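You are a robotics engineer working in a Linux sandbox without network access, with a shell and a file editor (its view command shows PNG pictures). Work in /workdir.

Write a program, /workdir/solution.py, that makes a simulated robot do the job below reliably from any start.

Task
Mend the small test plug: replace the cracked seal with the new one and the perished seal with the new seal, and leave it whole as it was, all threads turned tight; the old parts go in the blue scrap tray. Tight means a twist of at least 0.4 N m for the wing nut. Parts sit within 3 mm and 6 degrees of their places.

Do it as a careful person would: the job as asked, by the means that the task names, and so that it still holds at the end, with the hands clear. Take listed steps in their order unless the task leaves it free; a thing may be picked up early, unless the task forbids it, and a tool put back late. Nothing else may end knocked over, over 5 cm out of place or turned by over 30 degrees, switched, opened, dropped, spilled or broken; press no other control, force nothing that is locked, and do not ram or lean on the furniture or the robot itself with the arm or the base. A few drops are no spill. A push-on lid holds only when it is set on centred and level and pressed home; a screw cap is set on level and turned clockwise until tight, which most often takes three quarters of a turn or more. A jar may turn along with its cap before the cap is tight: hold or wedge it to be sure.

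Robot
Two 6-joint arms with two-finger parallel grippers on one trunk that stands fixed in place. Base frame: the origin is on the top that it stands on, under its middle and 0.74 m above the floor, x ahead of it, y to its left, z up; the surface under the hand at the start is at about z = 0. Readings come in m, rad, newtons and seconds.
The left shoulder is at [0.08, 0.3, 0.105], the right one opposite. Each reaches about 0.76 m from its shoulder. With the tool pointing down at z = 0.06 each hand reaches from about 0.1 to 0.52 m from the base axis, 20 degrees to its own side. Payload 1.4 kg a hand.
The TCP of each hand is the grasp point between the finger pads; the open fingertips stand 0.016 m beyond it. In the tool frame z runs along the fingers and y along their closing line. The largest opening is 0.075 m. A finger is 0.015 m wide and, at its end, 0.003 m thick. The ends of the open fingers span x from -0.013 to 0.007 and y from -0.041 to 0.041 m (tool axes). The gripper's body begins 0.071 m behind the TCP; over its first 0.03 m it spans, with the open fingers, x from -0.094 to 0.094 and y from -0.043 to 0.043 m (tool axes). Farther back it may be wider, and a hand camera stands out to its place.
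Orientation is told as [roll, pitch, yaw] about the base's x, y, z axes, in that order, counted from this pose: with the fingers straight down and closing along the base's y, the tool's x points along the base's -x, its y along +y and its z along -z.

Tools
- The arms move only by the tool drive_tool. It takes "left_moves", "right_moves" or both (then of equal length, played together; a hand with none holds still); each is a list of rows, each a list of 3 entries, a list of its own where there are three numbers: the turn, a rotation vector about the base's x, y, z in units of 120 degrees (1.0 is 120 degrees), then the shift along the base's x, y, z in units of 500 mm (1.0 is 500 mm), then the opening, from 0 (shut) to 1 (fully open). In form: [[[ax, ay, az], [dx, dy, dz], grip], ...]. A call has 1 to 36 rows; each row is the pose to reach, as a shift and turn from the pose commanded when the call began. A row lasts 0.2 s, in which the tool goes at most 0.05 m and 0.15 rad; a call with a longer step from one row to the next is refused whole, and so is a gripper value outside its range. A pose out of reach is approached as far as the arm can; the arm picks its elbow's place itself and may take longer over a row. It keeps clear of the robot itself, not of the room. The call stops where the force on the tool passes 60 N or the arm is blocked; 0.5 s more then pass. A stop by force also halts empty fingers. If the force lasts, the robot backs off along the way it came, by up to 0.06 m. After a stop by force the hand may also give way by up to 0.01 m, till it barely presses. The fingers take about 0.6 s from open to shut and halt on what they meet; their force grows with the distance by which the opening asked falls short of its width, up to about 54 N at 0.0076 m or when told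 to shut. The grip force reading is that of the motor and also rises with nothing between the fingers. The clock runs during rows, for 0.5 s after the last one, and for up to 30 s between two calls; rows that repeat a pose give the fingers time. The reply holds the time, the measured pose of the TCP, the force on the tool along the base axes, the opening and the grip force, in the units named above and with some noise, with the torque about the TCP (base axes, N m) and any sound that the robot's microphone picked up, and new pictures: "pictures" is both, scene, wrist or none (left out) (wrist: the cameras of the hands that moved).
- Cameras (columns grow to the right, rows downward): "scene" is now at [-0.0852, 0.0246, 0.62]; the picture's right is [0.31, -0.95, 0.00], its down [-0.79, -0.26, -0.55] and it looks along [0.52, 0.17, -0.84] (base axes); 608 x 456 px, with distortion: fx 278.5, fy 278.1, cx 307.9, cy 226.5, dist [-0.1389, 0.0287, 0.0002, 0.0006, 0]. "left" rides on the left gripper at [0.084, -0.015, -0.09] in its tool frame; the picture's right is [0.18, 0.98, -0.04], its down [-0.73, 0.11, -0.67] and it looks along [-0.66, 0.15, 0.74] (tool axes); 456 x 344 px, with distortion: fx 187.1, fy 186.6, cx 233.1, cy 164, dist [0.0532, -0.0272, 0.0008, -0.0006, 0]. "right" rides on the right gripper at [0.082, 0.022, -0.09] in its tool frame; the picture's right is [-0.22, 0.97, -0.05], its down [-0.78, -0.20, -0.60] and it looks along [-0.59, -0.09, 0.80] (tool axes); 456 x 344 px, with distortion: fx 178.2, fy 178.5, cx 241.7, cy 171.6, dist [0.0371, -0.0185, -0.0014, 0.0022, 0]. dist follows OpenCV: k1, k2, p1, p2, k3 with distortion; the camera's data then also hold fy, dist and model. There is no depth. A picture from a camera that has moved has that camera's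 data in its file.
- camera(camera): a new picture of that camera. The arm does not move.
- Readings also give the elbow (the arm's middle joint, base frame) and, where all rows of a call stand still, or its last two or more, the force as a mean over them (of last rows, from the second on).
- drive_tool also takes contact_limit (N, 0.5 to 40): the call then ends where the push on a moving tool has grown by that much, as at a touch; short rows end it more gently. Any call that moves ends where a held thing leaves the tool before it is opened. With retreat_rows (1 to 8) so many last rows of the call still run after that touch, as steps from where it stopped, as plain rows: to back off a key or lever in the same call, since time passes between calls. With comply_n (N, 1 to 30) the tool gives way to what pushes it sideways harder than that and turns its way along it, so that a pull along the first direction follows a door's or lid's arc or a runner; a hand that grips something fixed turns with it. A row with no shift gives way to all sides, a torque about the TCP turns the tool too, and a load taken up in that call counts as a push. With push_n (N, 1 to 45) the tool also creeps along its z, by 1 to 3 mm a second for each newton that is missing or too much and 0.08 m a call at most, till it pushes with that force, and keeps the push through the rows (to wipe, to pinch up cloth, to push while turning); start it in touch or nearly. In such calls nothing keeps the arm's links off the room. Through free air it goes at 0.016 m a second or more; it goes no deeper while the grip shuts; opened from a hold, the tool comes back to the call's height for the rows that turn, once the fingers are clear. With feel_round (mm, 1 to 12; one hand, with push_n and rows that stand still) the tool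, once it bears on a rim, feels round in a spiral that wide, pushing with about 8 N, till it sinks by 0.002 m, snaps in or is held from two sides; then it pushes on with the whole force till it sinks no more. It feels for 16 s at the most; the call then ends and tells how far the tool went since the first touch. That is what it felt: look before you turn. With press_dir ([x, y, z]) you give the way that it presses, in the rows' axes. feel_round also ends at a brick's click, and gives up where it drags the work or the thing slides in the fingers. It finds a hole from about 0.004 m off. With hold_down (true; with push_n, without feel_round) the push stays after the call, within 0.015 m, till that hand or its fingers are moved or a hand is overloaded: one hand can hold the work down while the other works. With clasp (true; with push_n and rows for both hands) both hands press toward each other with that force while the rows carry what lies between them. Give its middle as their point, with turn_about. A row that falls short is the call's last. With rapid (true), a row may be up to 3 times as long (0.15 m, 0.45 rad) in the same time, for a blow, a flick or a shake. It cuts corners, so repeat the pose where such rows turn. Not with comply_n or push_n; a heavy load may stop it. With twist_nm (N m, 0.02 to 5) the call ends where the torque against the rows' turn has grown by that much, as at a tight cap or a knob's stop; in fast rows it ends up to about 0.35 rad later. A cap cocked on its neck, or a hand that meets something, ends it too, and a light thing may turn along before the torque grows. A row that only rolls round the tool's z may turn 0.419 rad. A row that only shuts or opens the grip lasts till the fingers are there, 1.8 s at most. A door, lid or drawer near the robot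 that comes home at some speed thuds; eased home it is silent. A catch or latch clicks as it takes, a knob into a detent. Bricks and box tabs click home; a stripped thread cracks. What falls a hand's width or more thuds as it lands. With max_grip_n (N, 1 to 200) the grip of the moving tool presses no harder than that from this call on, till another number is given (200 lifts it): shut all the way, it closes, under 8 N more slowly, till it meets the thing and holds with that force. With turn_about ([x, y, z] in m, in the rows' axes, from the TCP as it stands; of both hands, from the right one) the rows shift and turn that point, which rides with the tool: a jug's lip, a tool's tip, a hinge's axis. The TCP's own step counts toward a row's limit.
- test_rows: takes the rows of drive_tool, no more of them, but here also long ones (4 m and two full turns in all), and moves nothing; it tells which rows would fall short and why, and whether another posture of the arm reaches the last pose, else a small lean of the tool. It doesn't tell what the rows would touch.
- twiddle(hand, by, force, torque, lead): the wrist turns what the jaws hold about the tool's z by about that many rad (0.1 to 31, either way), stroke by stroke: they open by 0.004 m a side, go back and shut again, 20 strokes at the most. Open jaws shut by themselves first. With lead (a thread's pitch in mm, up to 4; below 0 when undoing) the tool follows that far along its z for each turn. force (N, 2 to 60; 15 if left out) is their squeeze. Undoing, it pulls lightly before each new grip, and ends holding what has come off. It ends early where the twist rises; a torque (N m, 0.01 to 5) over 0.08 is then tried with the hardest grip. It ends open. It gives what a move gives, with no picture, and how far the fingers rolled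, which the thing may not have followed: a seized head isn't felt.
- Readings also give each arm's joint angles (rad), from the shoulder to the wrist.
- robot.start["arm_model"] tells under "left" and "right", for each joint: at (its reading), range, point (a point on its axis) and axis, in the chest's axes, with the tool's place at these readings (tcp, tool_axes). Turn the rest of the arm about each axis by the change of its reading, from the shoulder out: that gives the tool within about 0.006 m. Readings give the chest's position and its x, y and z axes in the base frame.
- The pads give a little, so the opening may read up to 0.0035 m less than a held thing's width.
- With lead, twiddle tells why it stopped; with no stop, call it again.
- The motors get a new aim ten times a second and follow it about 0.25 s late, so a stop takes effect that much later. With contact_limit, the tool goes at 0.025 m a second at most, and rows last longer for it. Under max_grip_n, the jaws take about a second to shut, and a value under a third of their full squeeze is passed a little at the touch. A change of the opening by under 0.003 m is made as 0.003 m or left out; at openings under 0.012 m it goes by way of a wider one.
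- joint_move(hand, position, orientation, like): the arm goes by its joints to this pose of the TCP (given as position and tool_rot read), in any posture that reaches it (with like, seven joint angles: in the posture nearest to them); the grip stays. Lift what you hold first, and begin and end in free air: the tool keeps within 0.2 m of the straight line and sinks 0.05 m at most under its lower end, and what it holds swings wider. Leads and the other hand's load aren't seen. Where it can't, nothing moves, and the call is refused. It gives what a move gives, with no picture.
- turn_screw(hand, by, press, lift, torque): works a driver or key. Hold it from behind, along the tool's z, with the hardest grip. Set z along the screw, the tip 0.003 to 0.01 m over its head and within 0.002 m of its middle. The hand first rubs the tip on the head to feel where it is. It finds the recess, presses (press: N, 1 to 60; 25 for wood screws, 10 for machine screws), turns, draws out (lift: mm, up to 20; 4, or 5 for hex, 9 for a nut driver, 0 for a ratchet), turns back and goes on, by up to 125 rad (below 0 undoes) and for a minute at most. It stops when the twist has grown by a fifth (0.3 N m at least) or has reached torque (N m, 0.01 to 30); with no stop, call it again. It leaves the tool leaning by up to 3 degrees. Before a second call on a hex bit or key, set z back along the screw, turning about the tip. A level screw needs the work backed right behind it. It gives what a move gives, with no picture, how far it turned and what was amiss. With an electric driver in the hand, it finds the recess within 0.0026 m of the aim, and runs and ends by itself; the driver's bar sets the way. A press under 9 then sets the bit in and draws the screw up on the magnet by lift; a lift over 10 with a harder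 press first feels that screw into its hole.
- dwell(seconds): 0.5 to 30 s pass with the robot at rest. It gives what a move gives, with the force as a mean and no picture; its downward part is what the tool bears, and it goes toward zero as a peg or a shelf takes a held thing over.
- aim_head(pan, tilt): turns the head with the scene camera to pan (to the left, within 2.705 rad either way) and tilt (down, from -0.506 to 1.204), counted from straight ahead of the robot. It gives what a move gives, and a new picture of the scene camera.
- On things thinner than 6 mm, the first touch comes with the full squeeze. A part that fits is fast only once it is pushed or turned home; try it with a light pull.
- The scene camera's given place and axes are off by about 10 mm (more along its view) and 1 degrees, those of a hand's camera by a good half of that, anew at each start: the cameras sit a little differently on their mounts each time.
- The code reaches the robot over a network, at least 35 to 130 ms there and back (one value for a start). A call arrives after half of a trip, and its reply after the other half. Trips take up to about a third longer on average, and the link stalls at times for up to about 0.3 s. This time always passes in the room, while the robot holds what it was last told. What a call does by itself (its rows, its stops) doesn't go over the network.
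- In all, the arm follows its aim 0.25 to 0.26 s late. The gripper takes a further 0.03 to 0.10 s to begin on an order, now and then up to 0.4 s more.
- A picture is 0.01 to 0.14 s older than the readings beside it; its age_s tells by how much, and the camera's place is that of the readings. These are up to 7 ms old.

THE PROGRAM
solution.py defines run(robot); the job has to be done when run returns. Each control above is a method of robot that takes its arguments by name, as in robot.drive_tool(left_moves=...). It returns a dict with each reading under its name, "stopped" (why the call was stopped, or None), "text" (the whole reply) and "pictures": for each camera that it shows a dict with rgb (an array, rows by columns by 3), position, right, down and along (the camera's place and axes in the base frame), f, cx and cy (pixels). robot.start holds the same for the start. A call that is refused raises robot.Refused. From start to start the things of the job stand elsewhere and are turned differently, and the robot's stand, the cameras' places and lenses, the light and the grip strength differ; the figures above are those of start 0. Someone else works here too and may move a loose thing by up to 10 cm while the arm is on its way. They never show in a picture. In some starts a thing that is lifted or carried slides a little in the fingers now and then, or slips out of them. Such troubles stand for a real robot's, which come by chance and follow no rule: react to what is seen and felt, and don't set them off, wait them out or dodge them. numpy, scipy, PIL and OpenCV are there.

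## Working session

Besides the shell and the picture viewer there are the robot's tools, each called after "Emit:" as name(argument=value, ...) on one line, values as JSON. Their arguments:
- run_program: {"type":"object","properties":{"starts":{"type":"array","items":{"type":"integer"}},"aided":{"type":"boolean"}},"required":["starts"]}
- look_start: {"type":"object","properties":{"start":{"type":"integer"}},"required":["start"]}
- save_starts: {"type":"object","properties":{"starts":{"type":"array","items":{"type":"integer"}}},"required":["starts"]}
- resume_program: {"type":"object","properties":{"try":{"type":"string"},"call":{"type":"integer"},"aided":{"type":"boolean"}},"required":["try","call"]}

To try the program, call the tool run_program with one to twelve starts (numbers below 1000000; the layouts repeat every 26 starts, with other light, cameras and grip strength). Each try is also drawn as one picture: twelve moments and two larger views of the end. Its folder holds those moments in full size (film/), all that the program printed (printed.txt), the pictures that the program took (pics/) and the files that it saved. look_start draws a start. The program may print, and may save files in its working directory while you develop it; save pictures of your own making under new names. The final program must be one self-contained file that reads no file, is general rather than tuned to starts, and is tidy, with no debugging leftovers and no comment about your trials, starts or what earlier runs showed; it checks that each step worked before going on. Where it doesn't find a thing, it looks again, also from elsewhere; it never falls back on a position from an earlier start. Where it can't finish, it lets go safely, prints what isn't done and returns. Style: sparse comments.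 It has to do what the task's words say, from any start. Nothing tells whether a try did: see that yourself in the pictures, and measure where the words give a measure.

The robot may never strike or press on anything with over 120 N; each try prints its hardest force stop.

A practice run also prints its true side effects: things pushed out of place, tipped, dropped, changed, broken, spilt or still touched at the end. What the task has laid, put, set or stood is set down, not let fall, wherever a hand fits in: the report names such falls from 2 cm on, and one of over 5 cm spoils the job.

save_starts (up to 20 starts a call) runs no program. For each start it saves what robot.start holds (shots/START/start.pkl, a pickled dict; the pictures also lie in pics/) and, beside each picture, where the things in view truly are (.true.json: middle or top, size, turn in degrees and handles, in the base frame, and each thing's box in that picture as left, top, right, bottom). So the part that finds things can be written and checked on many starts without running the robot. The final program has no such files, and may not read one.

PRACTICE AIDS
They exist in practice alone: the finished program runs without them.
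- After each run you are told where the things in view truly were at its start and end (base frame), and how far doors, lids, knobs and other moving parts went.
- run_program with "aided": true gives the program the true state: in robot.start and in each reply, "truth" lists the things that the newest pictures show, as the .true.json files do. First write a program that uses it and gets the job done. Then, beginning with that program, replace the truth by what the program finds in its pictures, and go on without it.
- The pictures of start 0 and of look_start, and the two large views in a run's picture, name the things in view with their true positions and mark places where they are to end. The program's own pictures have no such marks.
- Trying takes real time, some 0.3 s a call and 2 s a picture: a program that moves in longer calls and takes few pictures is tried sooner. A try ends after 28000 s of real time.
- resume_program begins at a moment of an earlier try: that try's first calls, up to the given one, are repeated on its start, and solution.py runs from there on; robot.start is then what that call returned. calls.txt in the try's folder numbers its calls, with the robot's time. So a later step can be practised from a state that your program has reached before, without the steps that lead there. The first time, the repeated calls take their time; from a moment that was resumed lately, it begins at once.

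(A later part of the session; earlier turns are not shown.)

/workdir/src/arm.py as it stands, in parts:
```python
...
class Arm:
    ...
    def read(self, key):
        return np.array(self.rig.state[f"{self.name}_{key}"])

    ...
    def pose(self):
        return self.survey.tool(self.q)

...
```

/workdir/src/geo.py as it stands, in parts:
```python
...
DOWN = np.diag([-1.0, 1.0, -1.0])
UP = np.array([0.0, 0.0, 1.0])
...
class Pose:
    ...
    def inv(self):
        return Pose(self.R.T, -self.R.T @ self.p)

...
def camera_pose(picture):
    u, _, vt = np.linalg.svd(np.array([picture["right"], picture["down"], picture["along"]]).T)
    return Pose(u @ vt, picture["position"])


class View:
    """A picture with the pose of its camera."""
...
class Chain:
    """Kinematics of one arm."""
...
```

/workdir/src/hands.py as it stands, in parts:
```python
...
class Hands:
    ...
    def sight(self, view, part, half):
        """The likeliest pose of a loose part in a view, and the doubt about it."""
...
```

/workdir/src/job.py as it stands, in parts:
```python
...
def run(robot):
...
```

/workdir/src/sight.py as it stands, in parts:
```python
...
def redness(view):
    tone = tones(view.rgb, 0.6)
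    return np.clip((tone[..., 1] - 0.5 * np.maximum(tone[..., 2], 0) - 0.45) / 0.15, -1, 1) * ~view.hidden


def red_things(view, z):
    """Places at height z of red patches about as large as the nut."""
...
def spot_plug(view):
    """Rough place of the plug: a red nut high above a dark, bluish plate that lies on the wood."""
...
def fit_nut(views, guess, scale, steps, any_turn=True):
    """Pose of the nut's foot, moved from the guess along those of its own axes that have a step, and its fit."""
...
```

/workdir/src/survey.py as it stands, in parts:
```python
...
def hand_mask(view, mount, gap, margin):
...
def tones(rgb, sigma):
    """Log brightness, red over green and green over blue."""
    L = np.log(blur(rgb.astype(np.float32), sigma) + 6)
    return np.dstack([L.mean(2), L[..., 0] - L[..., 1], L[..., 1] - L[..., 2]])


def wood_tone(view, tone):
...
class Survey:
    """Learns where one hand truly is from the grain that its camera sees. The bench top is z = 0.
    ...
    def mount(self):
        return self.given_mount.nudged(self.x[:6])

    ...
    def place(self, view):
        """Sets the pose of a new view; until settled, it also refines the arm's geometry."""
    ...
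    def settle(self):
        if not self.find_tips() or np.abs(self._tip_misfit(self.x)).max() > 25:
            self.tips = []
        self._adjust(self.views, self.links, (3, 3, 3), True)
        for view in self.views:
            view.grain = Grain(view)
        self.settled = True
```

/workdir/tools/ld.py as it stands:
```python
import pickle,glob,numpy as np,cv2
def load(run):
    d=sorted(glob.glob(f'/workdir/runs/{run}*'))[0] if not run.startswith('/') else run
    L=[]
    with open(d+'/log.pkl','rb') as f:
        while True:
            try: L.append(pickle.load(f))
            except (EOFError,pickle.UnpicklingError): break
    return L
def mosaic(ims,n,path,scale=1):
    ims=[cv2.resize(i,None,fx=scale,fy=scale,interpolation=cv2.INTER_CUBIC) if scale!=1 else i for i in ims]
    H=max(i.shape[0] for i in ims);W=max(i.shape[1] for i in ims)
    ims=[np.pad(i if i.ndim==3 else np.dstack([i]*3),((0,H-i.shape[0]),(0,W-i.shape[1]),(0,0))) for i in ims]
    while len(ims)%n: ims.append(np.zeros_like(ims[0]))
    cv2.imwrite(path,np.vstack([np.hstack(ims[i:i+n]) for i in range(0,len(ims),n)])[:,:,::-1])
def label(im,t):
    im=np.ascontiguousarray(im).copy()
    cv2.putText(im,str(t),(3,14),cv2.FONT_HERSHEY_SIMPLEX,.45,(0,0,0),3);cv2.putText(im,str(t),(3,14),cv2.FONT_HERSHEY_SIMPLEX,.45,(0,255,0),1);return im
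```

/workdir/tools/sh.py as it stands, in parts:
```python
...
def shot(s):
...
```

```bash
cd /workdir && wc runs/010_start0/trace.txt; grep -v -E "sight|   nut" runs/010_start0/trace.txt | cut -c1-200
```

```text
  195  2489 14232 runs/010_start0/trace.txt
34 survey left [0.16 0.05 0.  ] [-1.47  2.19 -0.57 -0.38 -0.37 -0.1   0.    0.25  0.19 -0.7   0.29 -2.08 -2.97 -0.01 -0.93] [0, 165, 256, 197, 170, 171, 273, 272, 329] 2
34 stem (array([0.32, 0.15, 0.13]), 5.876775396121509) [318.14 150.68 110.  ] 0.666
34 stock left 1.047 0.04 [-2.1, 2.1] [0.44 0.28 0.  ]
34 STEP lay_aside wing nut
195    held wing nut 0.835 [-0.16 -0.12  0.76  0.01  0.29  0.29] 30.4 26.2
195    closed wing nut 30.4 26.2 [ 0.12  0.   20.44] [-0.04 -0.12 21.2 ]
200    held wing nut 0.736 [-0.82  0.13  0.6  -0.02 -0.57 -0.43] 30.4 25.9
200    spot [184.  80.   0.] 0.305
204    held wing nut 0.77 [-1.99  0.44  1.68 -0.   -1.15 -0.  ] 30.4 26.0
209 STEP lay_aside pressure plate
213    bore [ 0. -0.  0.] 0.994
213    on stem pressure plate [0.61 0.43 0.51 0.35] 0 new seal [ 0.3 -0.6]
217    held pressure plate 0.549 [ 3.58 -0.12 -4.63  0.    4.01  0.  ] 51.5 26.2
217    closed pressure plate 51.5 26.2 [-0.55  0.   18.3 ] [ 3.03 -0.12 13.67]
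222    held pressure plate 0.62 [-2.66  0.25  3.3  -0.   -4.01 -0.  ] 51.5 26.6
222    spot [272. 280.   0.] 0.336
226    held pressure plate 0.527 [-2.66  0.68  3.3  -0.   -3.15 -0.  ] 51.5 26.5
232 STEP scrap perished seal
236    bore [ 0. -0.  0.] 1.001
236    on stem perished seal [0.6  0.43 0.53 0.42] 0 old seal [-0.83  0.6 ]
238       >> drive_tool stopped in row 2 (left hand): the held thing left the tool; the commanded pose is now the measured one
240    held perished seal 0.473 [ 1.04 -0.01 -2.29 -0.    1.72 -0.01] 46.8 6.5
240    closed perished seal 46.8 6.5 [ 0.59  0.   18.36] [ 1.63 -0.01 16.07]
244    held perished seal 0.605 [ 0.05 -0.31  0.75 -0.    0.57 -0.  ] 46.8 6.4
248    tray [437.3  282.65   0.  ] [428.  268.    4.5] -0.5 -0.008 0.039
253    held perished seal 0.614 [ 1.25 -0.25 -1.02 -0.    1.43 -0.  ] 46.8 6.5
260    in tray [(array([426.25, 269.75,   4.5 ]), 0.7103456153130202)] -0.048
260 STEP lay_aside yellow spacer
264    bore [ 0. -0.  0.] 1.044
264    on stem yellow spacer [0.56 0.39 0.48 0.34] 0 old seal [-1.05  0.3 ]
272    held yellow spacer 0.466 [-2.18 -0.25  1.59 -0.   -0.29 -0.  ] 49.1 26.6
272    closed yellow spacer 49.1 26.6 [ 0.22  0.   19.97] [-1.96 -0.25 21.56]
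277    held yellow spacer 0.616 [-1.63  0.5   1.56 -0.   -3.72 -0.  ] 49.1 26.5
277    spot [252. -28.   0.] 0.383
281    held yellow spacer 0.557 [-1.47 -0.    0.81 -0.   -3.44 -0.  ] 49.1 27.0
287 STEP scrap cracked seal
291    bore [ 0.4 -0.   0. ] 1.069
291    on stem cracked seal [0.49 0.38 0.37 0.35] 0 old seal [-1.8   0.45]
297       >> drive_tool stopped in row 1 (left hand): the held thing left the tool; the commanded pose is now the measured one
299    held cracked seal 0.413 [-0.58 -0.19 -0.54  0.   -0.   -0.  ] 47.2 6.2
299    closed cracked seal 47.2 6.2 [-1.61  0.   18.72] [-2.19 -0.19 18.17]
303    held cracked seal 0.576 [ 1.07 -0.25 -1.54 -0.    1.15 -0.  ] 46.8 6.2
313    tray [434.48 280.4    0.  ] [484.  292.    4.5] 1.0 0.641 0.035
318    held cracked seal 0.573 [ 1.44 -0.26 -1.92 -0.    1.15 -0.  ] 46.8 5.9
328    in tray [(array([485.5, 290.5,   4.5]), 0.6928127126170692)] -0.041
328 STEP put_on lower new seal
329       >> test_rows left hand would fall short: row 2 (row 2: joint 6 at its end (1 is at the shoulder); short by 0.073 m and 2.513 rad; another posture of the arm reaches the last pose)
330 pick lower new seal left [217.   164.25   0.  ] 0.879 0.04 -1.202
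336 pick lower new seal left [205.5 158.5   0. ] 0.352 0.04 -1.602
348    held lower new seal 0.621 [ 0.34 -0.19 -0.77  0.    1.43  0.  ] 47.6 3.0
348    closed lower new seal 47.6 3.0 [ 0.62  0.   18.78] [ 0.96 -0.19 18.01]
351    held lower new seal 0.583 [-0.32  0.12  0.77  0.    0.29  0.  ] 47.6 2.9
354    held lower new seal 0.618 [-1.23 -0.56  1.21 -0.   -0.86 -0.  ] 47.6 3.1
359    over lower new seal [0.5  0.99 0.12] [-0.86 -0.1  -0.21]
362    held lower new seal 0.576 [-0.34 -0.06  0.59  0.    0.29  0.  ] 47.6 3.1
362    entered [ 0.   -0.16 -0.  ] 0.234 [([0.264, 0.053, 0.007], None, None), ([0.319, 0.149, 0.124], None, None)] [([0.318, 0.148, 0.081], -137.0, 0)]
364    down [ 0.24  0.23 -0.45]
371    bore [ 0.  -0.4  0. ] 1.01
371    on stem lower new seal [0.61 0.46 0.56 0.46] 0 new seal [-0.3  0.3]
371 STEP put_on yellow spacer
372 pick yellow spacer left [252. -27.   0.] 0.02 0.04 -0.0
386    held yellow spacer 0.627 [-2.7   0.19  3.1   0.   -3.15  0.  ] 49.5 26.3
386    closed yellow spacer 49.5 26.3 [-0.56  0.   16.57] [-3.27  0.19 19.67]
389    held yellow spacer 0.56 [ 0.4   0.06 -1.12  0.   -0.    0.  ] 49.5 27.0
392    held yellow spacer 0.614 [-1.53  0.06  1.47  0.   -1.15  0.  ] 49.5 26.8
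397    over yellow spacer [ 0.54 -0.02  0.49] [-0.49  0.58  0.23]
400    held yellow spacer 0.62 [-1.52 -0.06  1.28  0.   -1.72  0.  ] 49.5 26.6
400    entered [-0.73 -0.07 -0.66] 0.543 [([0.319, 0.147, 0.123], -108.0, 0)] [([0.318, 0.148, 0.081], -137.0, 0)]
401    down [-0.01 -0.22 -1.07]
408    bore [ 0.4 -0.   0. ] 0.964
408    on stem yellow spacer [0.58 0.46 0.53 0.44] 0 old seal [-0.67  0.3 ]
408 STEP put_on upper new seal
409 pick upper new seal left [279.75  60.25   0.  ] 0.536 0.04 -0.0
414 pick upper new seal left [265.75  57.     0.  ] 0.277 0.04 -0.401
427       >> drive_tool stopped in row 2 (left hand): the held thing left the tool; the commanded pose is now the measured one
429    held upper new seal 0.574 [ 2.36 -0.56 -2.16  0.    2.29  0.01] 46.4 4.1
429    closed upper new seal 46.4 4.1 [-2.06  0.   16.02] [ 0.3  -0.56 13.87]
432    held upper new seal 0.594 [-1.22  0.43  1.23 -0.   -0.86 -0.  ] 46.4 3.7
435    held upper new seal 0.586 [-2.76  0.56  3.23 -0.   -2.01 -0.  ] 46.4 4.1
440    over upper new seal [0.54 0.17 0.1 ] [-0.59  0.28  0.34]
443    held upper new seal 0.595 [ 0.37  0.   -0.03  0.    2.29  0.01] 46.4 3.3
443    entered [-0.13 -0.08  0.05] 0.674 [([0.318, 0.148, 0.124], None, None), ([0.318, 0.149, 0.07], None, None)] [([0.318, 0.148, 0.081], -137.0, 0)]
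444    down [ 0.09  0.01 -0.37]
451    bore [ 0. -0.  0.] 1.116
451    on stem upper new seal [0.61 0.48 0.52 0.43] 0 new seal [-0.83  0.  ]
451 STEP put_on pressure plate
452 pick pressure plate left [271. 280.   0.] 0.02 0.04 -0.0
464    held pressure plate 0.651 [-2.7  -0.06  3.1  -0.   -4.3  -0.  ] 51.5 25.9
464    closed pressure plate 51.5 25.9 [-0.5  0.  19. ] [-3.19 -0.06 22.11]
467    held pressure plate 0.528 [-0.2   0.62  0.37 -0.   -1.72 -0.  ] 51.5 26.1
470    held pressure plate 0.652 [ 0.76  0.25 -0.16  0.    0.57  0.  ] 51.5 26.1
475    over pressure plate [-0.4  -0.58  0.2 ] [-0.12  0.35  0.88]
478    held pressure plate 0.67 [ 1.54  0.19 -1.07  0.    2.86  0.  ] 51.5 25.5
478    entered [ 0.34  0.1  -3.81] 0.805 [([0.318, 0.148, 0.127], -108.0, 0)] [([0.318, 0.148, 0.081], -137.0, 0)]
480    down [ 0.28  0.13 -1.02]
487    bore [-0.4 -0.   0. ] 1.063
487    on stem pressure plate [0.61 0.43 0.51 0.34] 0 new seal [-0.83 -0.45]
487 STEP put_on wing nut
488 pick wing nut left [183.36  80.73   0.  ] 0.022 0.04 -0.01
501    held wing nut 0.85 [-2.47  0.2   3.49 -0.03 -2.01  0.  ] 30.4 26.9
501    closed wing nut 30.4 26.9 [ 0.1   0.   18.11] [-2.37  0.2  21.6 ]
504    held wing nut 0.791 [-0.09  0.06  0.28  0.01  0.86 -0.  ] 30.4 26.6
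507    held wing nut 0.742 [-0.64  0.23  1.32  0.01  0.29  0.14] 30.4 26.9
512    over wing nut [0.23 0.59 0.4 ] [-0.49  0.15  0.63]
515    held wing nut 0.854 [-0.91  0.45  1.51 -0.03 -1.57  0.58] 30.4 26.9
515    entered [ 0.02 -0.18 -2.37] 0.695 [([0.317, 0.149, 0.142], -170.0, 0)] [([0.318, 0.148, 0.081], -137.0, 0)]
519 STEP tighten wing nut
536    run -0.654 -1.566 None [0.07 0.03 0.12]
547    run 1.565 -1.554 None [-0.13 -0.16  0.01]
556    run 1.587 -1.556 None [0.13 0.18 0.05]
565    run 1.587 -1.557 None [-0.04 -0.09  0.06]
575    run 1.585 -1.563 None [0.09 0.14 0.07]
585    run 1.589 -1.551 None [-0.03 -0.08  0.05]
594    run 1.593 -1.551 None [0.13 0.03 0.06]
603    run 1.587 -1.555 None [-0.11 -0.12  0.03]
612    run 1.599 -1.557 None [0.04 0.   0.04]
620    run 1.593 -1.555 None [-0.09 -0.15  0.07]
628    run 1.593 -1.556 None [0.09 0.03 0.02]
636    run 1.595 -1.553 None [0.11 0.   0.09]
644    run 1.593 -1.556 None [-0.01 -0.07  0.08]
653       >> drive_tool stopped in row 19 (left hand): the torque grew by the amount asked; the commanded pose is now the measured one
653    run 1.579 -0.635 stopped in row 19 (left hand): the torque grew by the amount asked; the commanded pose is now the measured one [ 0.01  0.   -0.03]
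662       >> drive_tool stopped in row 6 (left hand): the torque grew by the amount asked; the commanded pose is now the measured one
662    tighten -0.419 -0.446 stopped in row 6 (left hand): the torque grew by the amount asked; the commanded pose is now the measured one [0.   0.14 0.06]
```

```bash
cd /workdir && cat > tools/rp2.py <<'EOF'
"""Replay of a logged run through the current code (a fake robot that returns the logged replies)."""
import sys,time;sys.path.insert(0,'/workdir/src');sys.path.insert(0,'/workdir/tools')
from ld import *
import builtins
builtins.dbg=lambda *a: print(*a)
builtins.truth=lambda n: None
from job import *
np.set_printoptions(precision=2,suppress=True,linewidth=200,legacy="1.25")
def toolpose(o,h): return Pose(Rotation.from_euler('xyz',o[h+'_tool_rot']).as_matrix()@DOWN,o[h+'_position'])
def views(run,upto=10**9,only=None):
    """All hand views of a run, placed as in the run."""
    L=load(run);state={};S={};V={}
    for n,(name,kw,o,tag) in enumerate(L[:upto+1]):
        state.update({k:x for k,x in o.items() if k!='pictures'})
        if name=='aim_head':
            v=View(o['pictures']['scene']);v.o=dict(state);v.h='scene';V[n]=v
        if name!='camera': continue
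        h=kw['camera']
        if h not in S:
            S[h]=Survey(Chain(state['arm_model'][h],np.array(state['chest position'])*UP),toolpose(state,h).inv()@camera_pose(o['pictures'][h]));continue
        s=S[h]
        if s.settled and only is not None and n not in only: continue
        v=View(o['pictures'][h]);v.q=np.array(state[h+'_joint angles'])[s.chain.use];v.gap=state[h+'_finger_gap'];v.o=dict(state);v.h=h
        v.hidden=hand_mask(v,s.mount,v.gap,.0015 if s.settled else .006)
        s.place(v);V[n]=v
        if len(s.views)==9 and not s.settled: s.settle()
    for v in V.values():
        if v.h!='scene': v.tool=v.pose@S[v.h].mount.inv()
    return L,S,V
def thing(o,name): return [t for t in o['truth'] if t['name']==name]
EOF
cat > /tmp/a.py <<'EOF'
import sys;sys.path.insert(0,'/workdir/tools')
from rp2 import *
L,S,V=views('010_start1',34)
vs=list(V.values())[-6:]
mosaic([v.rgb for v in vs[:4]]+[((redness(v)+1)*127).astype(np.uint8) for v in vs[:4]],4,'/workdir/view/a.png')
print(thing(L[0][2],'wing nut'))
EOF
python /tmp/a.py
```

```text
[{'name': 'wing nut', 'centre': [0.351, -0.013, 0.128], 'size': [0.061, 0.032, 0.034], 'yaw': -85.0, 'tilt': 0, 'foot_top_z': [0.111, 0.145]}]
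```

View /workdir/view/a.png

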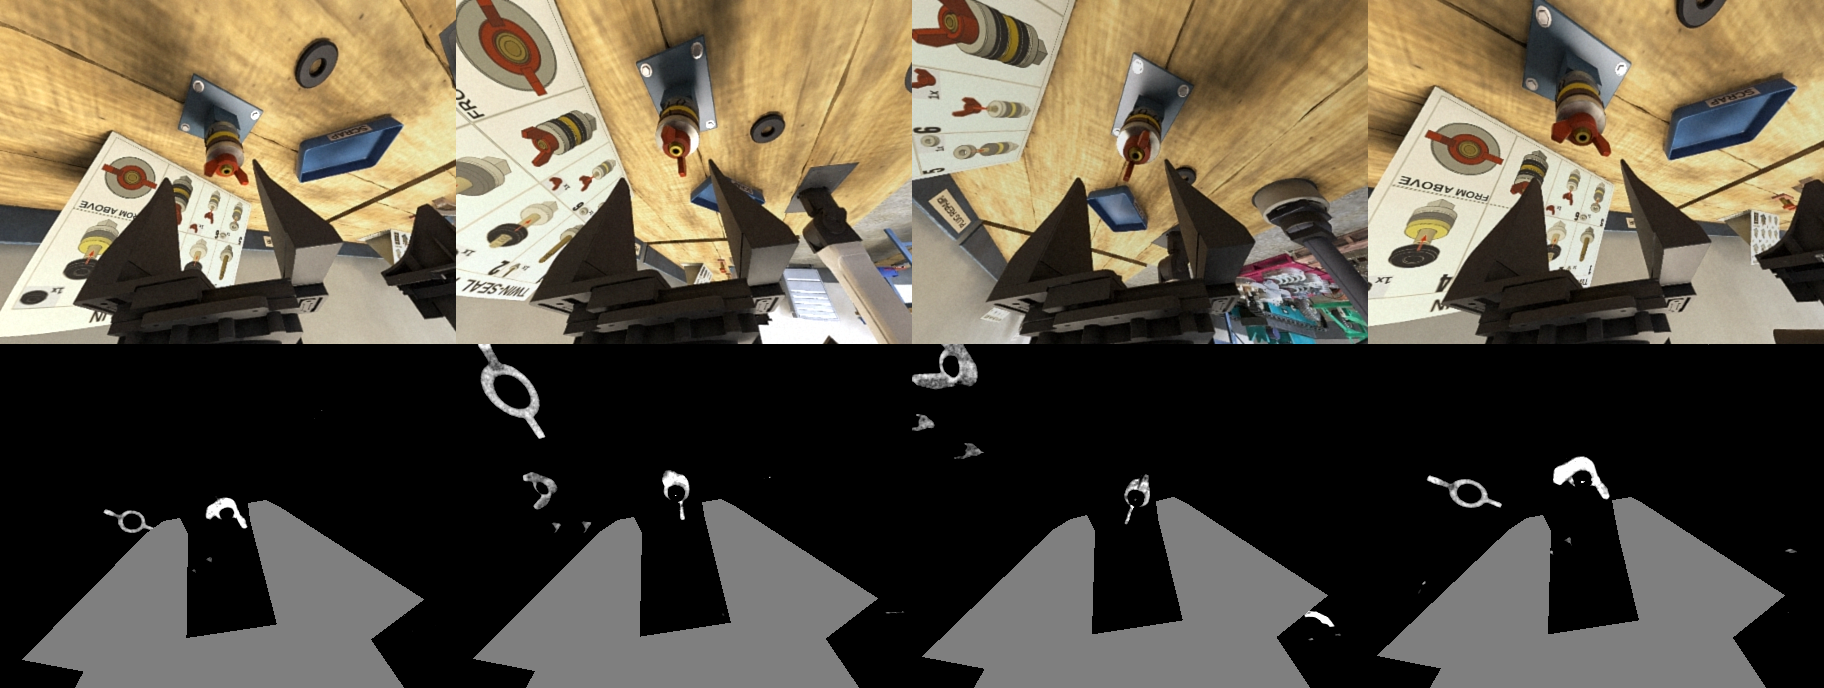

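```bash
cd /workdir && cat tools/sh.py; cat > /tmp/a.py <<'EOF'
import sys;sys.path.insert(0,'/workdir/tools')
from rp2 import *
import json,pickle,glob
for s in range(40):
    st=pickle.load(open(f'/workdir/shots/{s}/start.pkl','rb'))
    out=[]
    for cam in ('scene','left','right'):
        f=glob.glob(f'/workdir/shots/{s}/pics/*{cam}.true.json')
        T=json.load(open(f[0]))
        T=T if isinstance(T,list) else T.get('things',T)
        n=[t for t in T if t['name']=='wing nut']
        v=View(st['pictures'][cam]);tone=tones(v.rgb,.6);r=tone[...,1]-.5*np.maximum(tone[...,2],0)
        w=wood_tone(v,tone);wr=w[1]-.5*max(w[2],0)
        if not n or 'box' not in n[0]: out.append(f'{cam} wood {wr:5.2f}            ');continue
        l,t,rr,b=[int(x) for x in n[0]['box']]
        p=r[max(t,0):b+1,max(l,0):rr+1]
        out.append(f'{cam} wood {wr:5.2f} nut {np.percentile(p,[85,97]) if p.size else None}')
    print(s,*out)
EOF
python /tmp/a.py
```

```text
import sys,json,glob,pickle;sys.path.insert(0,'/workdir/src')
from ld import *
def shot(s):
    T={};seals=[]
    for f in glob.glob(f'/workdir/shots/{s}/**/*.true.json',recursive=True):
        d=json.load(open(f)); d=d if isinstance(d,list) else d.get('things',d)
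        for t in d:
            if t['name']=='new seal':
                if t['centre'] not in seals: seals.append(t['centre'])
            else: T[t['name']]=t
    return pickle.load(open(f'/workdir/shots/{s}/start.pkl','rb')),T,np.array(seals)
0 scene wood -0.16 nut [0.59 0.86] left wood -0.01             right wood -0.10            
1 scene wood -0.07 nut [0.75 0.88] left wood  0.03             right wood -0.02            
2 scene wood  0.02 nut [0.55 0.77] left wood  0.02             right wood -0.13            
3 scene wood  0.11 nut [1.18 1.42] left wood  0.02             right wood  0.14            
4 scene wood  0.03 nut [0.61 0.72] left wood  0.05             right wood  0.13            
5 scene wood -0.09 nut [0.45 0.65] left wood  0.01 nut [0.92 1.05] right wood  0.00            
6 scene wood  0.12 nut [0.6  0.82] left wood  0.03 nut [0.72 0.77] right wood  0.04            
7 scene wood -0.21 nut [0.76 0.89] left wood -0.09             right wood -0.05            
8 scene wood -0.02 nut [0.56 0.92] left wood -0.05             right wood -0.14 nut [0.02 0.02]
9 scene wood  0.01 nut [0.59 0.9 ] left wood -0.20             right wood  0.15            
10 scene wood -0.14 nut [1.22 1.49] left wood -0.14             right wood -0.09            
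11 scene wood  0.13 nut [0.6  0.76] left wood  0.06 nut [0.83 1.  ] right wood -0.06            
12 scene wood -0.06 nut [0.83 0.93] left wood -0.10             right wood -0.08            
13 scene wood  0.19 nut [0.89 1.13] left wood  0.17 nut [1.2  1.31] right wood  0.11            
14 scene wood  0.07 nut [0.61 1.02] left wood  0.05 nut [0.91 0.98] right wood  0.01            
15 scene wood -0.33 nut [0.55 0.84] left wood -0.24             right wood -0.28            
16 scene wood -0.03 nut [0.9  1.13] left wood -0.03             right wood  0.13            
17 scene wood -0.07 nut [0.56 0.77] left wood -0.15             right wood -0.10            
18 scene wood -0.06 nut [0.67 0.88] left wood -0.06 nut [1.12 1.35] right wood  0.01            
19 scene wood  0.01 nut [0.85 1.24] left wood  0.03 nut [1.02 1.16] right wood -0.06            
20 scene wood  0.05 nut [0.9  1.06] left wood  0.05             right wood  0.17            
21 scene wood  0.20 nut [0.63 0.88] left wood  0.18 nut [0.92 1.13] right wood  0.22            
22 scene wood  0.07 nut [0.68 0.75] left wood  0.02             right wood  0.11            
23 scene wood -0.01 nut [0.86 1.  ] left wood  0.03             right wood  0.02            
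24 scene wood  0.11 nut [0.64 0.95] left wood  0.03             right wood  0.15            
25 scene wood  0.16 nut [0.63 0.96] left wood  0.14 nut [1.09 1.14] right wood  0.09            
26 scene wood  0.29 nut [0.96 1.2 ] left wood  0.18             right wood  0.07            
27 scene wood  0.05 nut [1.37 1.66] left wood  0.14             right wood -0.00            
28 scene wood -0.04 nut [0.56 0.79] left wood -0.09             right wood -0.05            
29 scene wood  0.05 nut [1.07 1.29] left wood  0.05             right wood -0.01            
30 scene wood -0.05 nut [1.2  1.51] left wood -0.17             right wood -0.04            
31 scene wood -0.02 nut [0.59 0.78] left wood -0.07 nut [0.62 0.67] right wood -0.03            
32 scene wood -0.15 nut [0.58 1.07] left wood -0.14 nut [1.09 1.18] right wood -0.10            
33 scene wood -0.04 nut [0.97 1.15] left wood -0.11             right wood -0.10            
34 scene wood  0.05 nut [0.62 1.  ] left wood  0.07             right wood  0.05 nut [1.04 1.18]
35 scene wood -0.07 nut [0.77 1.13] left wood -0.12             right wood -0.18            
36 scene wood  0.11 nut [0.56 0.63] left wood  0.06             right wood  0.24            
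37 scene wood -0.07 nut [0.47 0.68] left wood -0.11 nut [0.77 0.84] right wood  0.14            
38 scene wood -0.29 nut [0.72 0.85] left wood -0.41             right wood -0.31            
39 scene wood -0.07 nut [0.78 1.11] left wood -0.06 nut [0.9  0.97] right wood -0.07            
```

```bash
cd /workdir && python - <<'EOF'
import re
s=open('src/sight.py').read()
s=s.replace('''    tone = tones(view.rgb, 0.6)
    return np.clip((tone[..., 1] - 0.5 * np.maximum(tone[..., 2], 0) - 0.45) / 0.15, -1, 1) * ~view.hidden
''','''    tone = tones(view.rgb, 0.6)
    _, red, green = wood_tone(view, tone)
    beyond_wood = tone[..., 1] - red - 0.5 * np.maximum(tone[..., 2] - green, -0.3)
    return np.clip((beyond_wood - 0.33) / 0.15, -1, 1) * ~view.hidden
''')
open('src/sight.py','w').write(s)
EOF
cat > /tmp/a.py <<'EOF'
import sys;sys.path.insert(0,'/workdir/tools')
from rp2 import *
from sh import shot
L,S,V=views('010_start1',34)
vs=list(V.values())[-6:]
print(fit_nut(vs,Pose(p=[.35,-.013,.105]),1.0,[0.008, 0.008, 0.005, 0, 0, 0.1]))
def ov(v):
    im=v.rgb.copy();r=redness(v);im[r>0]=(0,255,0);return im
ims=[ov(v) for v in vs[:4]]
for s in (3,13,15,26,27,30,36,38):
    st,T,_=shot(s);v=View(st['pictures']['scene']);ims.append(ov(v)[60:404,76:532])
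mosaic(ims,4,'/workdir/view/a.png')
for s in range(40):
    st,T,_=shot(s);v=View(st['pictures']['scene']);p=spot_plug(v)
    print(s,None if p is None else ((p-T['wing nut']['centre'])[:2]*1e3).round(),end='; ')
EOF
python /tmp/a.py
```

```text
(<geo.Pose object at 0x7f0a29e26e10>, 0.4347879121194211)
0 [14.  9.]; 1 [19.  2.]; 2 [8. 1.]; 3 [17.  7.]; 4 [-33.   1.]; 5 [-22.   8.]; 6 [ -8. -13.]; 7 [-35.  24.]; 8 [ -8. -11.]; 9 [-19. -14.]; 10 [-1. 10.]; 11 [ -8. -15.]; 12 [-12.  -6.]; 13 [-2. 13.]; 14 [-25.  -6.]; 15 [-16.  -8.]; 16 [-27.  -9.]; 17 [10. -0.]; 18 [8. 9.]; 19 [-14.   9.]; 20 [-25.   6.]; 21 [-3.  2.]; 22 [-15.  -3.]; 23 [-1.  3.]; 24 [-10. -17.]; 25 [  2. -13.]; 26 [10. 15.]; 27 [-10.  -3.]; 28 [-16.  -7.]; 29 [0. 8.]; 30 [-36. -22.]; 31 [-7. -1.]; 32 [ -2. -21.]; 33 [-8.  7.]; 34 [12. -4.]; 35 [-21.  -3.]; 36 [12.  2.]; 37 [-22.   7.]; 38 [ 2. -0.]; 39 [-27.  -9.]; 
```

View /workdir/view/a.png

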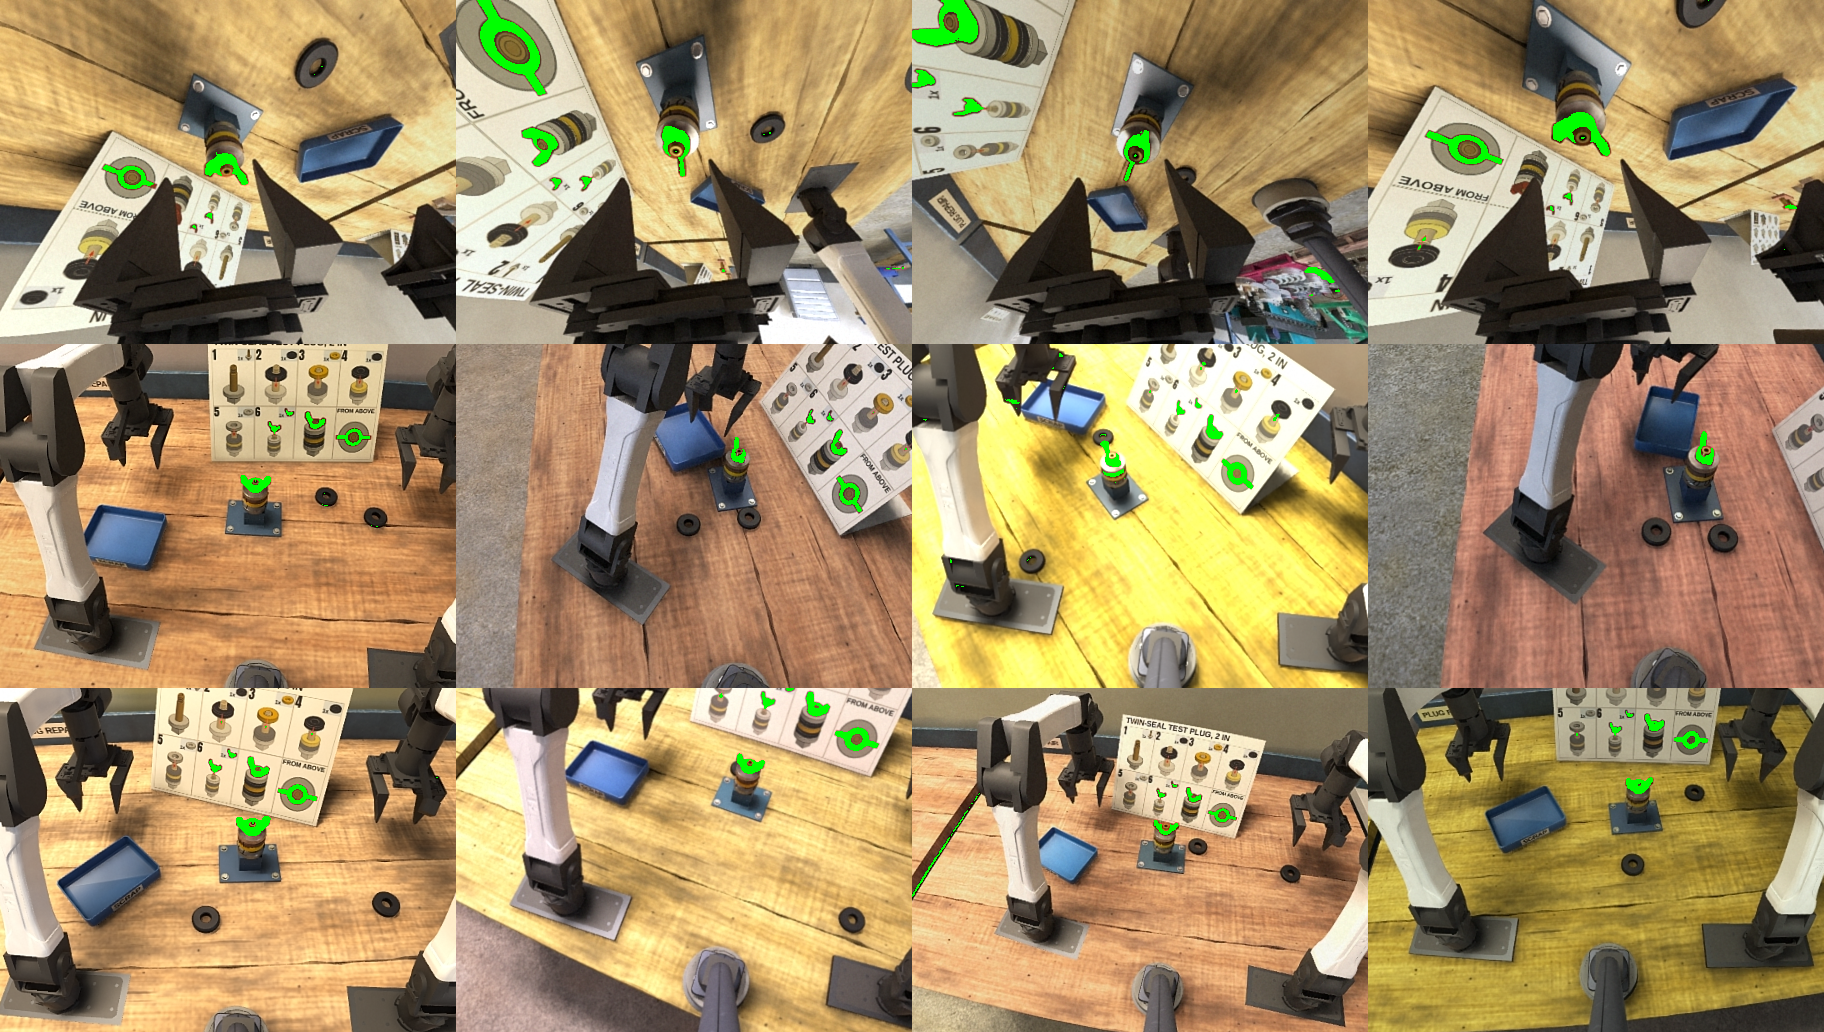

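```bash
cd /workdir && cat > /tmp/a.py <<'EOF'
import sys;sys.path.insert(0,'/workdir/tools')
from rp2 import *
from sh import shot
for s in range(40):
    st,T,_=shot(s);t=[t for n,t in T.items() if 'tray' in n]
    print(s,[(x['size'],x['yaw'],x['foot_top_z']) for x in t], T['test plug body']['size'][2],end=' | ' if s%2==0 else '\n')
print(t)
L,S,V=views('010_start0',330,only=range(244,330))
print([n for n in V if n>240])
mosaic([label(V[n].rgb,n) for n in V if 245<n<262 or 304<n<330],4,'/workdir/view/a.png')
for n in range(240,330):
    if 'truth' in L[n][2]: print(n,[t['centre'] for t in L[n][2]['truth'] if 'tray' in t['name']],end='')
EOF
python /tmp/a.py
```

```text
Traceback (most recent call last):
  File "/tmp/a.py", line 6, in <module>
    print(s,[(x['size'],x['yaw'],x['foot_top_z']) for x in t], T['test plug body']['size'][2],end=' | ' if s%2==0 else '\n')
                                 ~^^^^^^^^^^^^^^
KeyError: 'foot_top_z'
```

View /workdir/view/a.png

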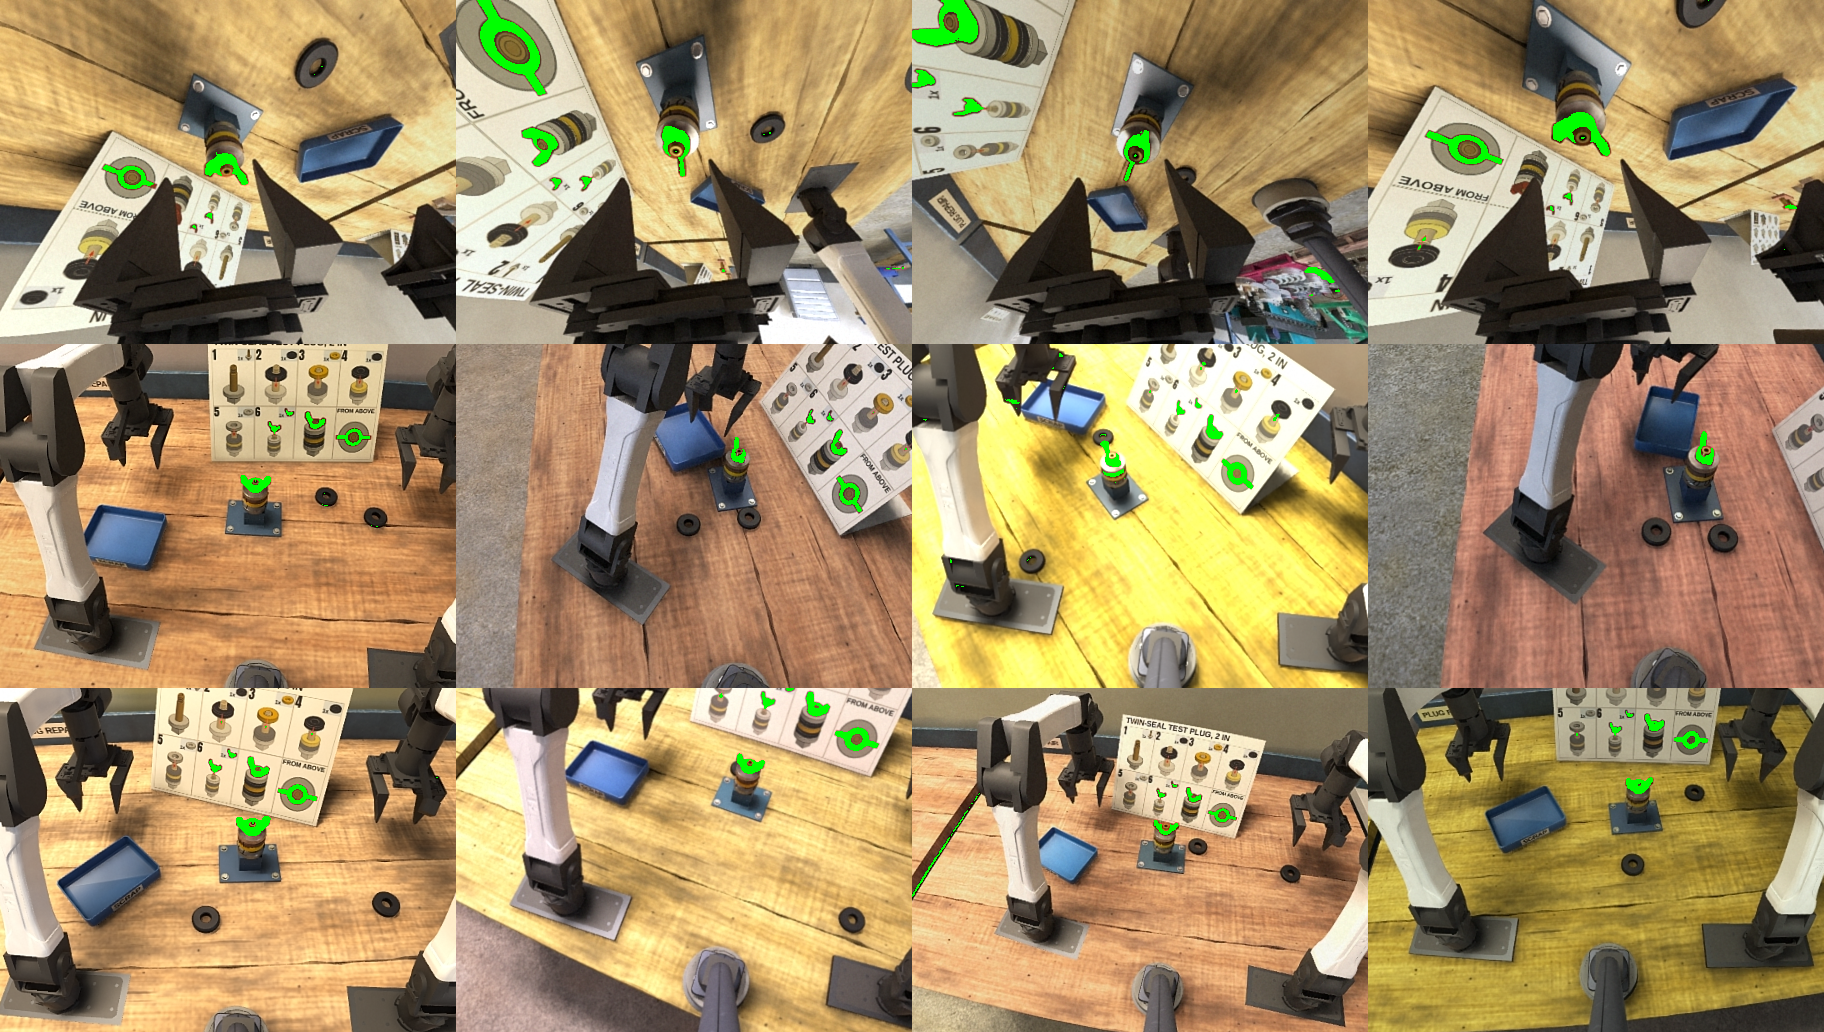

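```bash
cd /workdir && cat > /tmp/a.py <<'EOF'
import sys;sys.path.insert(0,'/workdir/tools')
from rp2 import *
from sh import shot
for s in range(40):
    st,T,_=shot(s);t=[t for n,t in T.items() if 'tray' in n]
    print(s,[(x['size'],x.get('yaw')) for x in t],end=' | ' if s%4<3 else '\n')
print(t)
L,S,V=views('010_start0',330,only=range(244,330))
print([n for n in V if n>240])
mosaic([label(V[n].rgb,n) for n in V if 245<n<262 or 304<n<330],4,'/workdir/view/a.png')
last=None
for n in range(240,330):
    c=[t['centre'] for t in L[n][2].get('truth',[]) if 'tray' in t['name']]
    if c and c!=last: print(n,c);last=c
EOF
python /tmp/a.py
```

```text
0 [([0.164, 0.107], -158.0), ([0.17, 0.113, 0.031], -158.0)] | 1 [([0.168, 0.115], -42.0), ([0.174, 0.121, 0.032], -42.0)] | 2 [([0.159, 0.108], -125.0), ([0.165, 0.114, 0.031], -125.0)] | 3 [([0.155, 0.122], -92.0), ([0.161, 0.128, 0.03], -92.0)]
4 [([0.153, 0.113], -99.0), ([0.159, 0.119, 0.031], -99.0)] | 5 [([0.164, 0.108], -139.0), ([0.17, 0.113, 0.032], -139.0)] | 6 [([0.152, 0.109], -98.0), ([0.158, 0.115, 0.029], -98.0)] | 7 [([0.161, 0.11], -51.0), ([0.167, 0.115, 0.028], -51.0)]
8 [([0.164, 0.118], -140.0), ([0.17, 0.124, 0.031], -140.0)] | 9 [([0.161, 0.113], -125.0), ([0.167, 0.119, 0.031], -125.0)] | 10 [([0.158, 0.114], -105.0), ([0.164, 0.12, 0.029], -105.0)] | 11 [([0.173, 0.115], -132.0), ([0.179, 0.121, 0.028], -132.0)]
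12 [([0.163, 0.114], -59.0), ([0.169, 0.12, 0.032], -59.0)] | 13 [([0.166, 0.123], -122.0), ([0.172, 0.129, 0.032], -122.0)] | 14 [([0.172, 0.12], -175.0), ([0.178, 0.126, 0.031], -175.0)] | 15 [([0.166, 0.115], -104.0), ([0.172, 0.121, 0.029], -104.0)]
16 [([0.156, 0.12], -48.0), ([0.162, 0.127, 0.032], -48.0)] | 17 [([0.168, 0.109], -84.0), ([0.174, 0.115, 0.032], -84.0)] | 18 [([0.157, 0.115], -162.0), ([0.163, 0.121, 0.031], -162.0)] | 19 [([0.161, 0.122], -136.0), ([0.167, 0.128, 0.031], -136.0)]
20 [([0.155, 0.119], -34.0), ([0.16, 0.125, 0.028], -34.0)] | 21 [([0.162, 0.108], -151.0), ([0.167, 0.113, 0.03], -151.0)] | 22 [([0.153, 0.118], -84.0), ([0.159, 0.125, 0.032], -84.0)] | 23 [([0.154, 0.117], -63.0), ([0.16, 0.123, 0.03], -63.0)]
24 [([0.169, 0.109], -134.0), ([0.175, 0.115, 0.03], -134.0)] | 25 [([0.171, 0.121], -157.0), ([0.177, 0.127, 0.03], -157.0)] | 26 [([0.164, 0.107], -158.0), ([0.17, 0.113, 0.031], -158.0)] | 27 [([0.168, 0.115], -42.0), ([0.174, 0.121, 0.032], -42.0)]
28 [([0.159, 0.108], -125.0), ([0.165, 0.114, 0.031], -125.0)] | 29 [([0.155, 0.122], -92.0), ([0.161, 0.128, 0.03], -92.0)] | 30 [([0.153, 0.113], -99.0), ([0.159, 0.119, 0.031], -99.0)] | 31 [([0.164, 0.108], -139.0), ([0.17, 0.113, 0.032], -139.0)]
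32 [([0.152, 0.109], -98.0), ([0.158, 0.115, 0.029], -98.0)] | 33 [([0.161, 0.11], -51.0), ([0.167, 0.115, 0.028], -51.0)] | 34 [([0.164, 0.118], -140.0), ([0.17, 0.124, 0.031], -140.0)] | 35 [([0.161, 0.113], -125.0), ([0.167, 0.119, 0.031], -125.0)]
36 [([0.158, 0.114], -105.0), ([0.164, 0.12, 0.029], -105.0)] | 37 [([0.173, 0.115], -132.0), ([0.179, 0.121, 0.028], -132.0)] | 38 [([0.163, 0.114], -59.0), ([0.169, 0.12, 0.032], -59.0)] | 39 [([0.166, 0.123], -122.0), ([0.172, 0.129, 0.032], -122.0)]
[{'name': 'blue scrap tray inside', 'top': [0.419, 0.367, 0.001], 'size': [0.166, 0.123], 'yaw': -122.0}, {'name': 'blue scrap tray', 'centre': [0.419, 0.367, 0.012], 'size': [0.172, 0.129, 0.032], 'yaw': -122.0, 'tilt': 0, 'foot_top_z': [-0.003, 0.028], 'box': [188, 43, 344, 200]}]
[244, 247, 251, 253, 260, 264, 272, 277, 281, 287, 291, 299, 303, 306, 309, 312, 316, 318, 328]Traceback (most recent call last):
  File "/tmp/a.py", line 13, in <module>
    c=[t['centre'] for t in L[n][2].get('truth',[]) if 'tray' in t['name']]
       ~^^^^^^^^^^
KeyError: 'centre'
```

```bash
cd /workdir && cat > /tmp/b.py <<'EOF'
import sys;sys.path.insert(0,'/workdir/tools')
from ld import *
L=load('010_start0');last=None
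for n in range(0,len(L)):
    c=[t['centre'] for t in L[n][2].get('truth',[]) if t['name']=='blue scrap tray']
    if c and c!=last: print(n,L[n][0],c);last=c
EOF
python /tmp/b.py
```

```text
0 start [[0.436, 0.279, 0.016]]
324 drive_tool [[0.441, 0.278, 0.016]]
```

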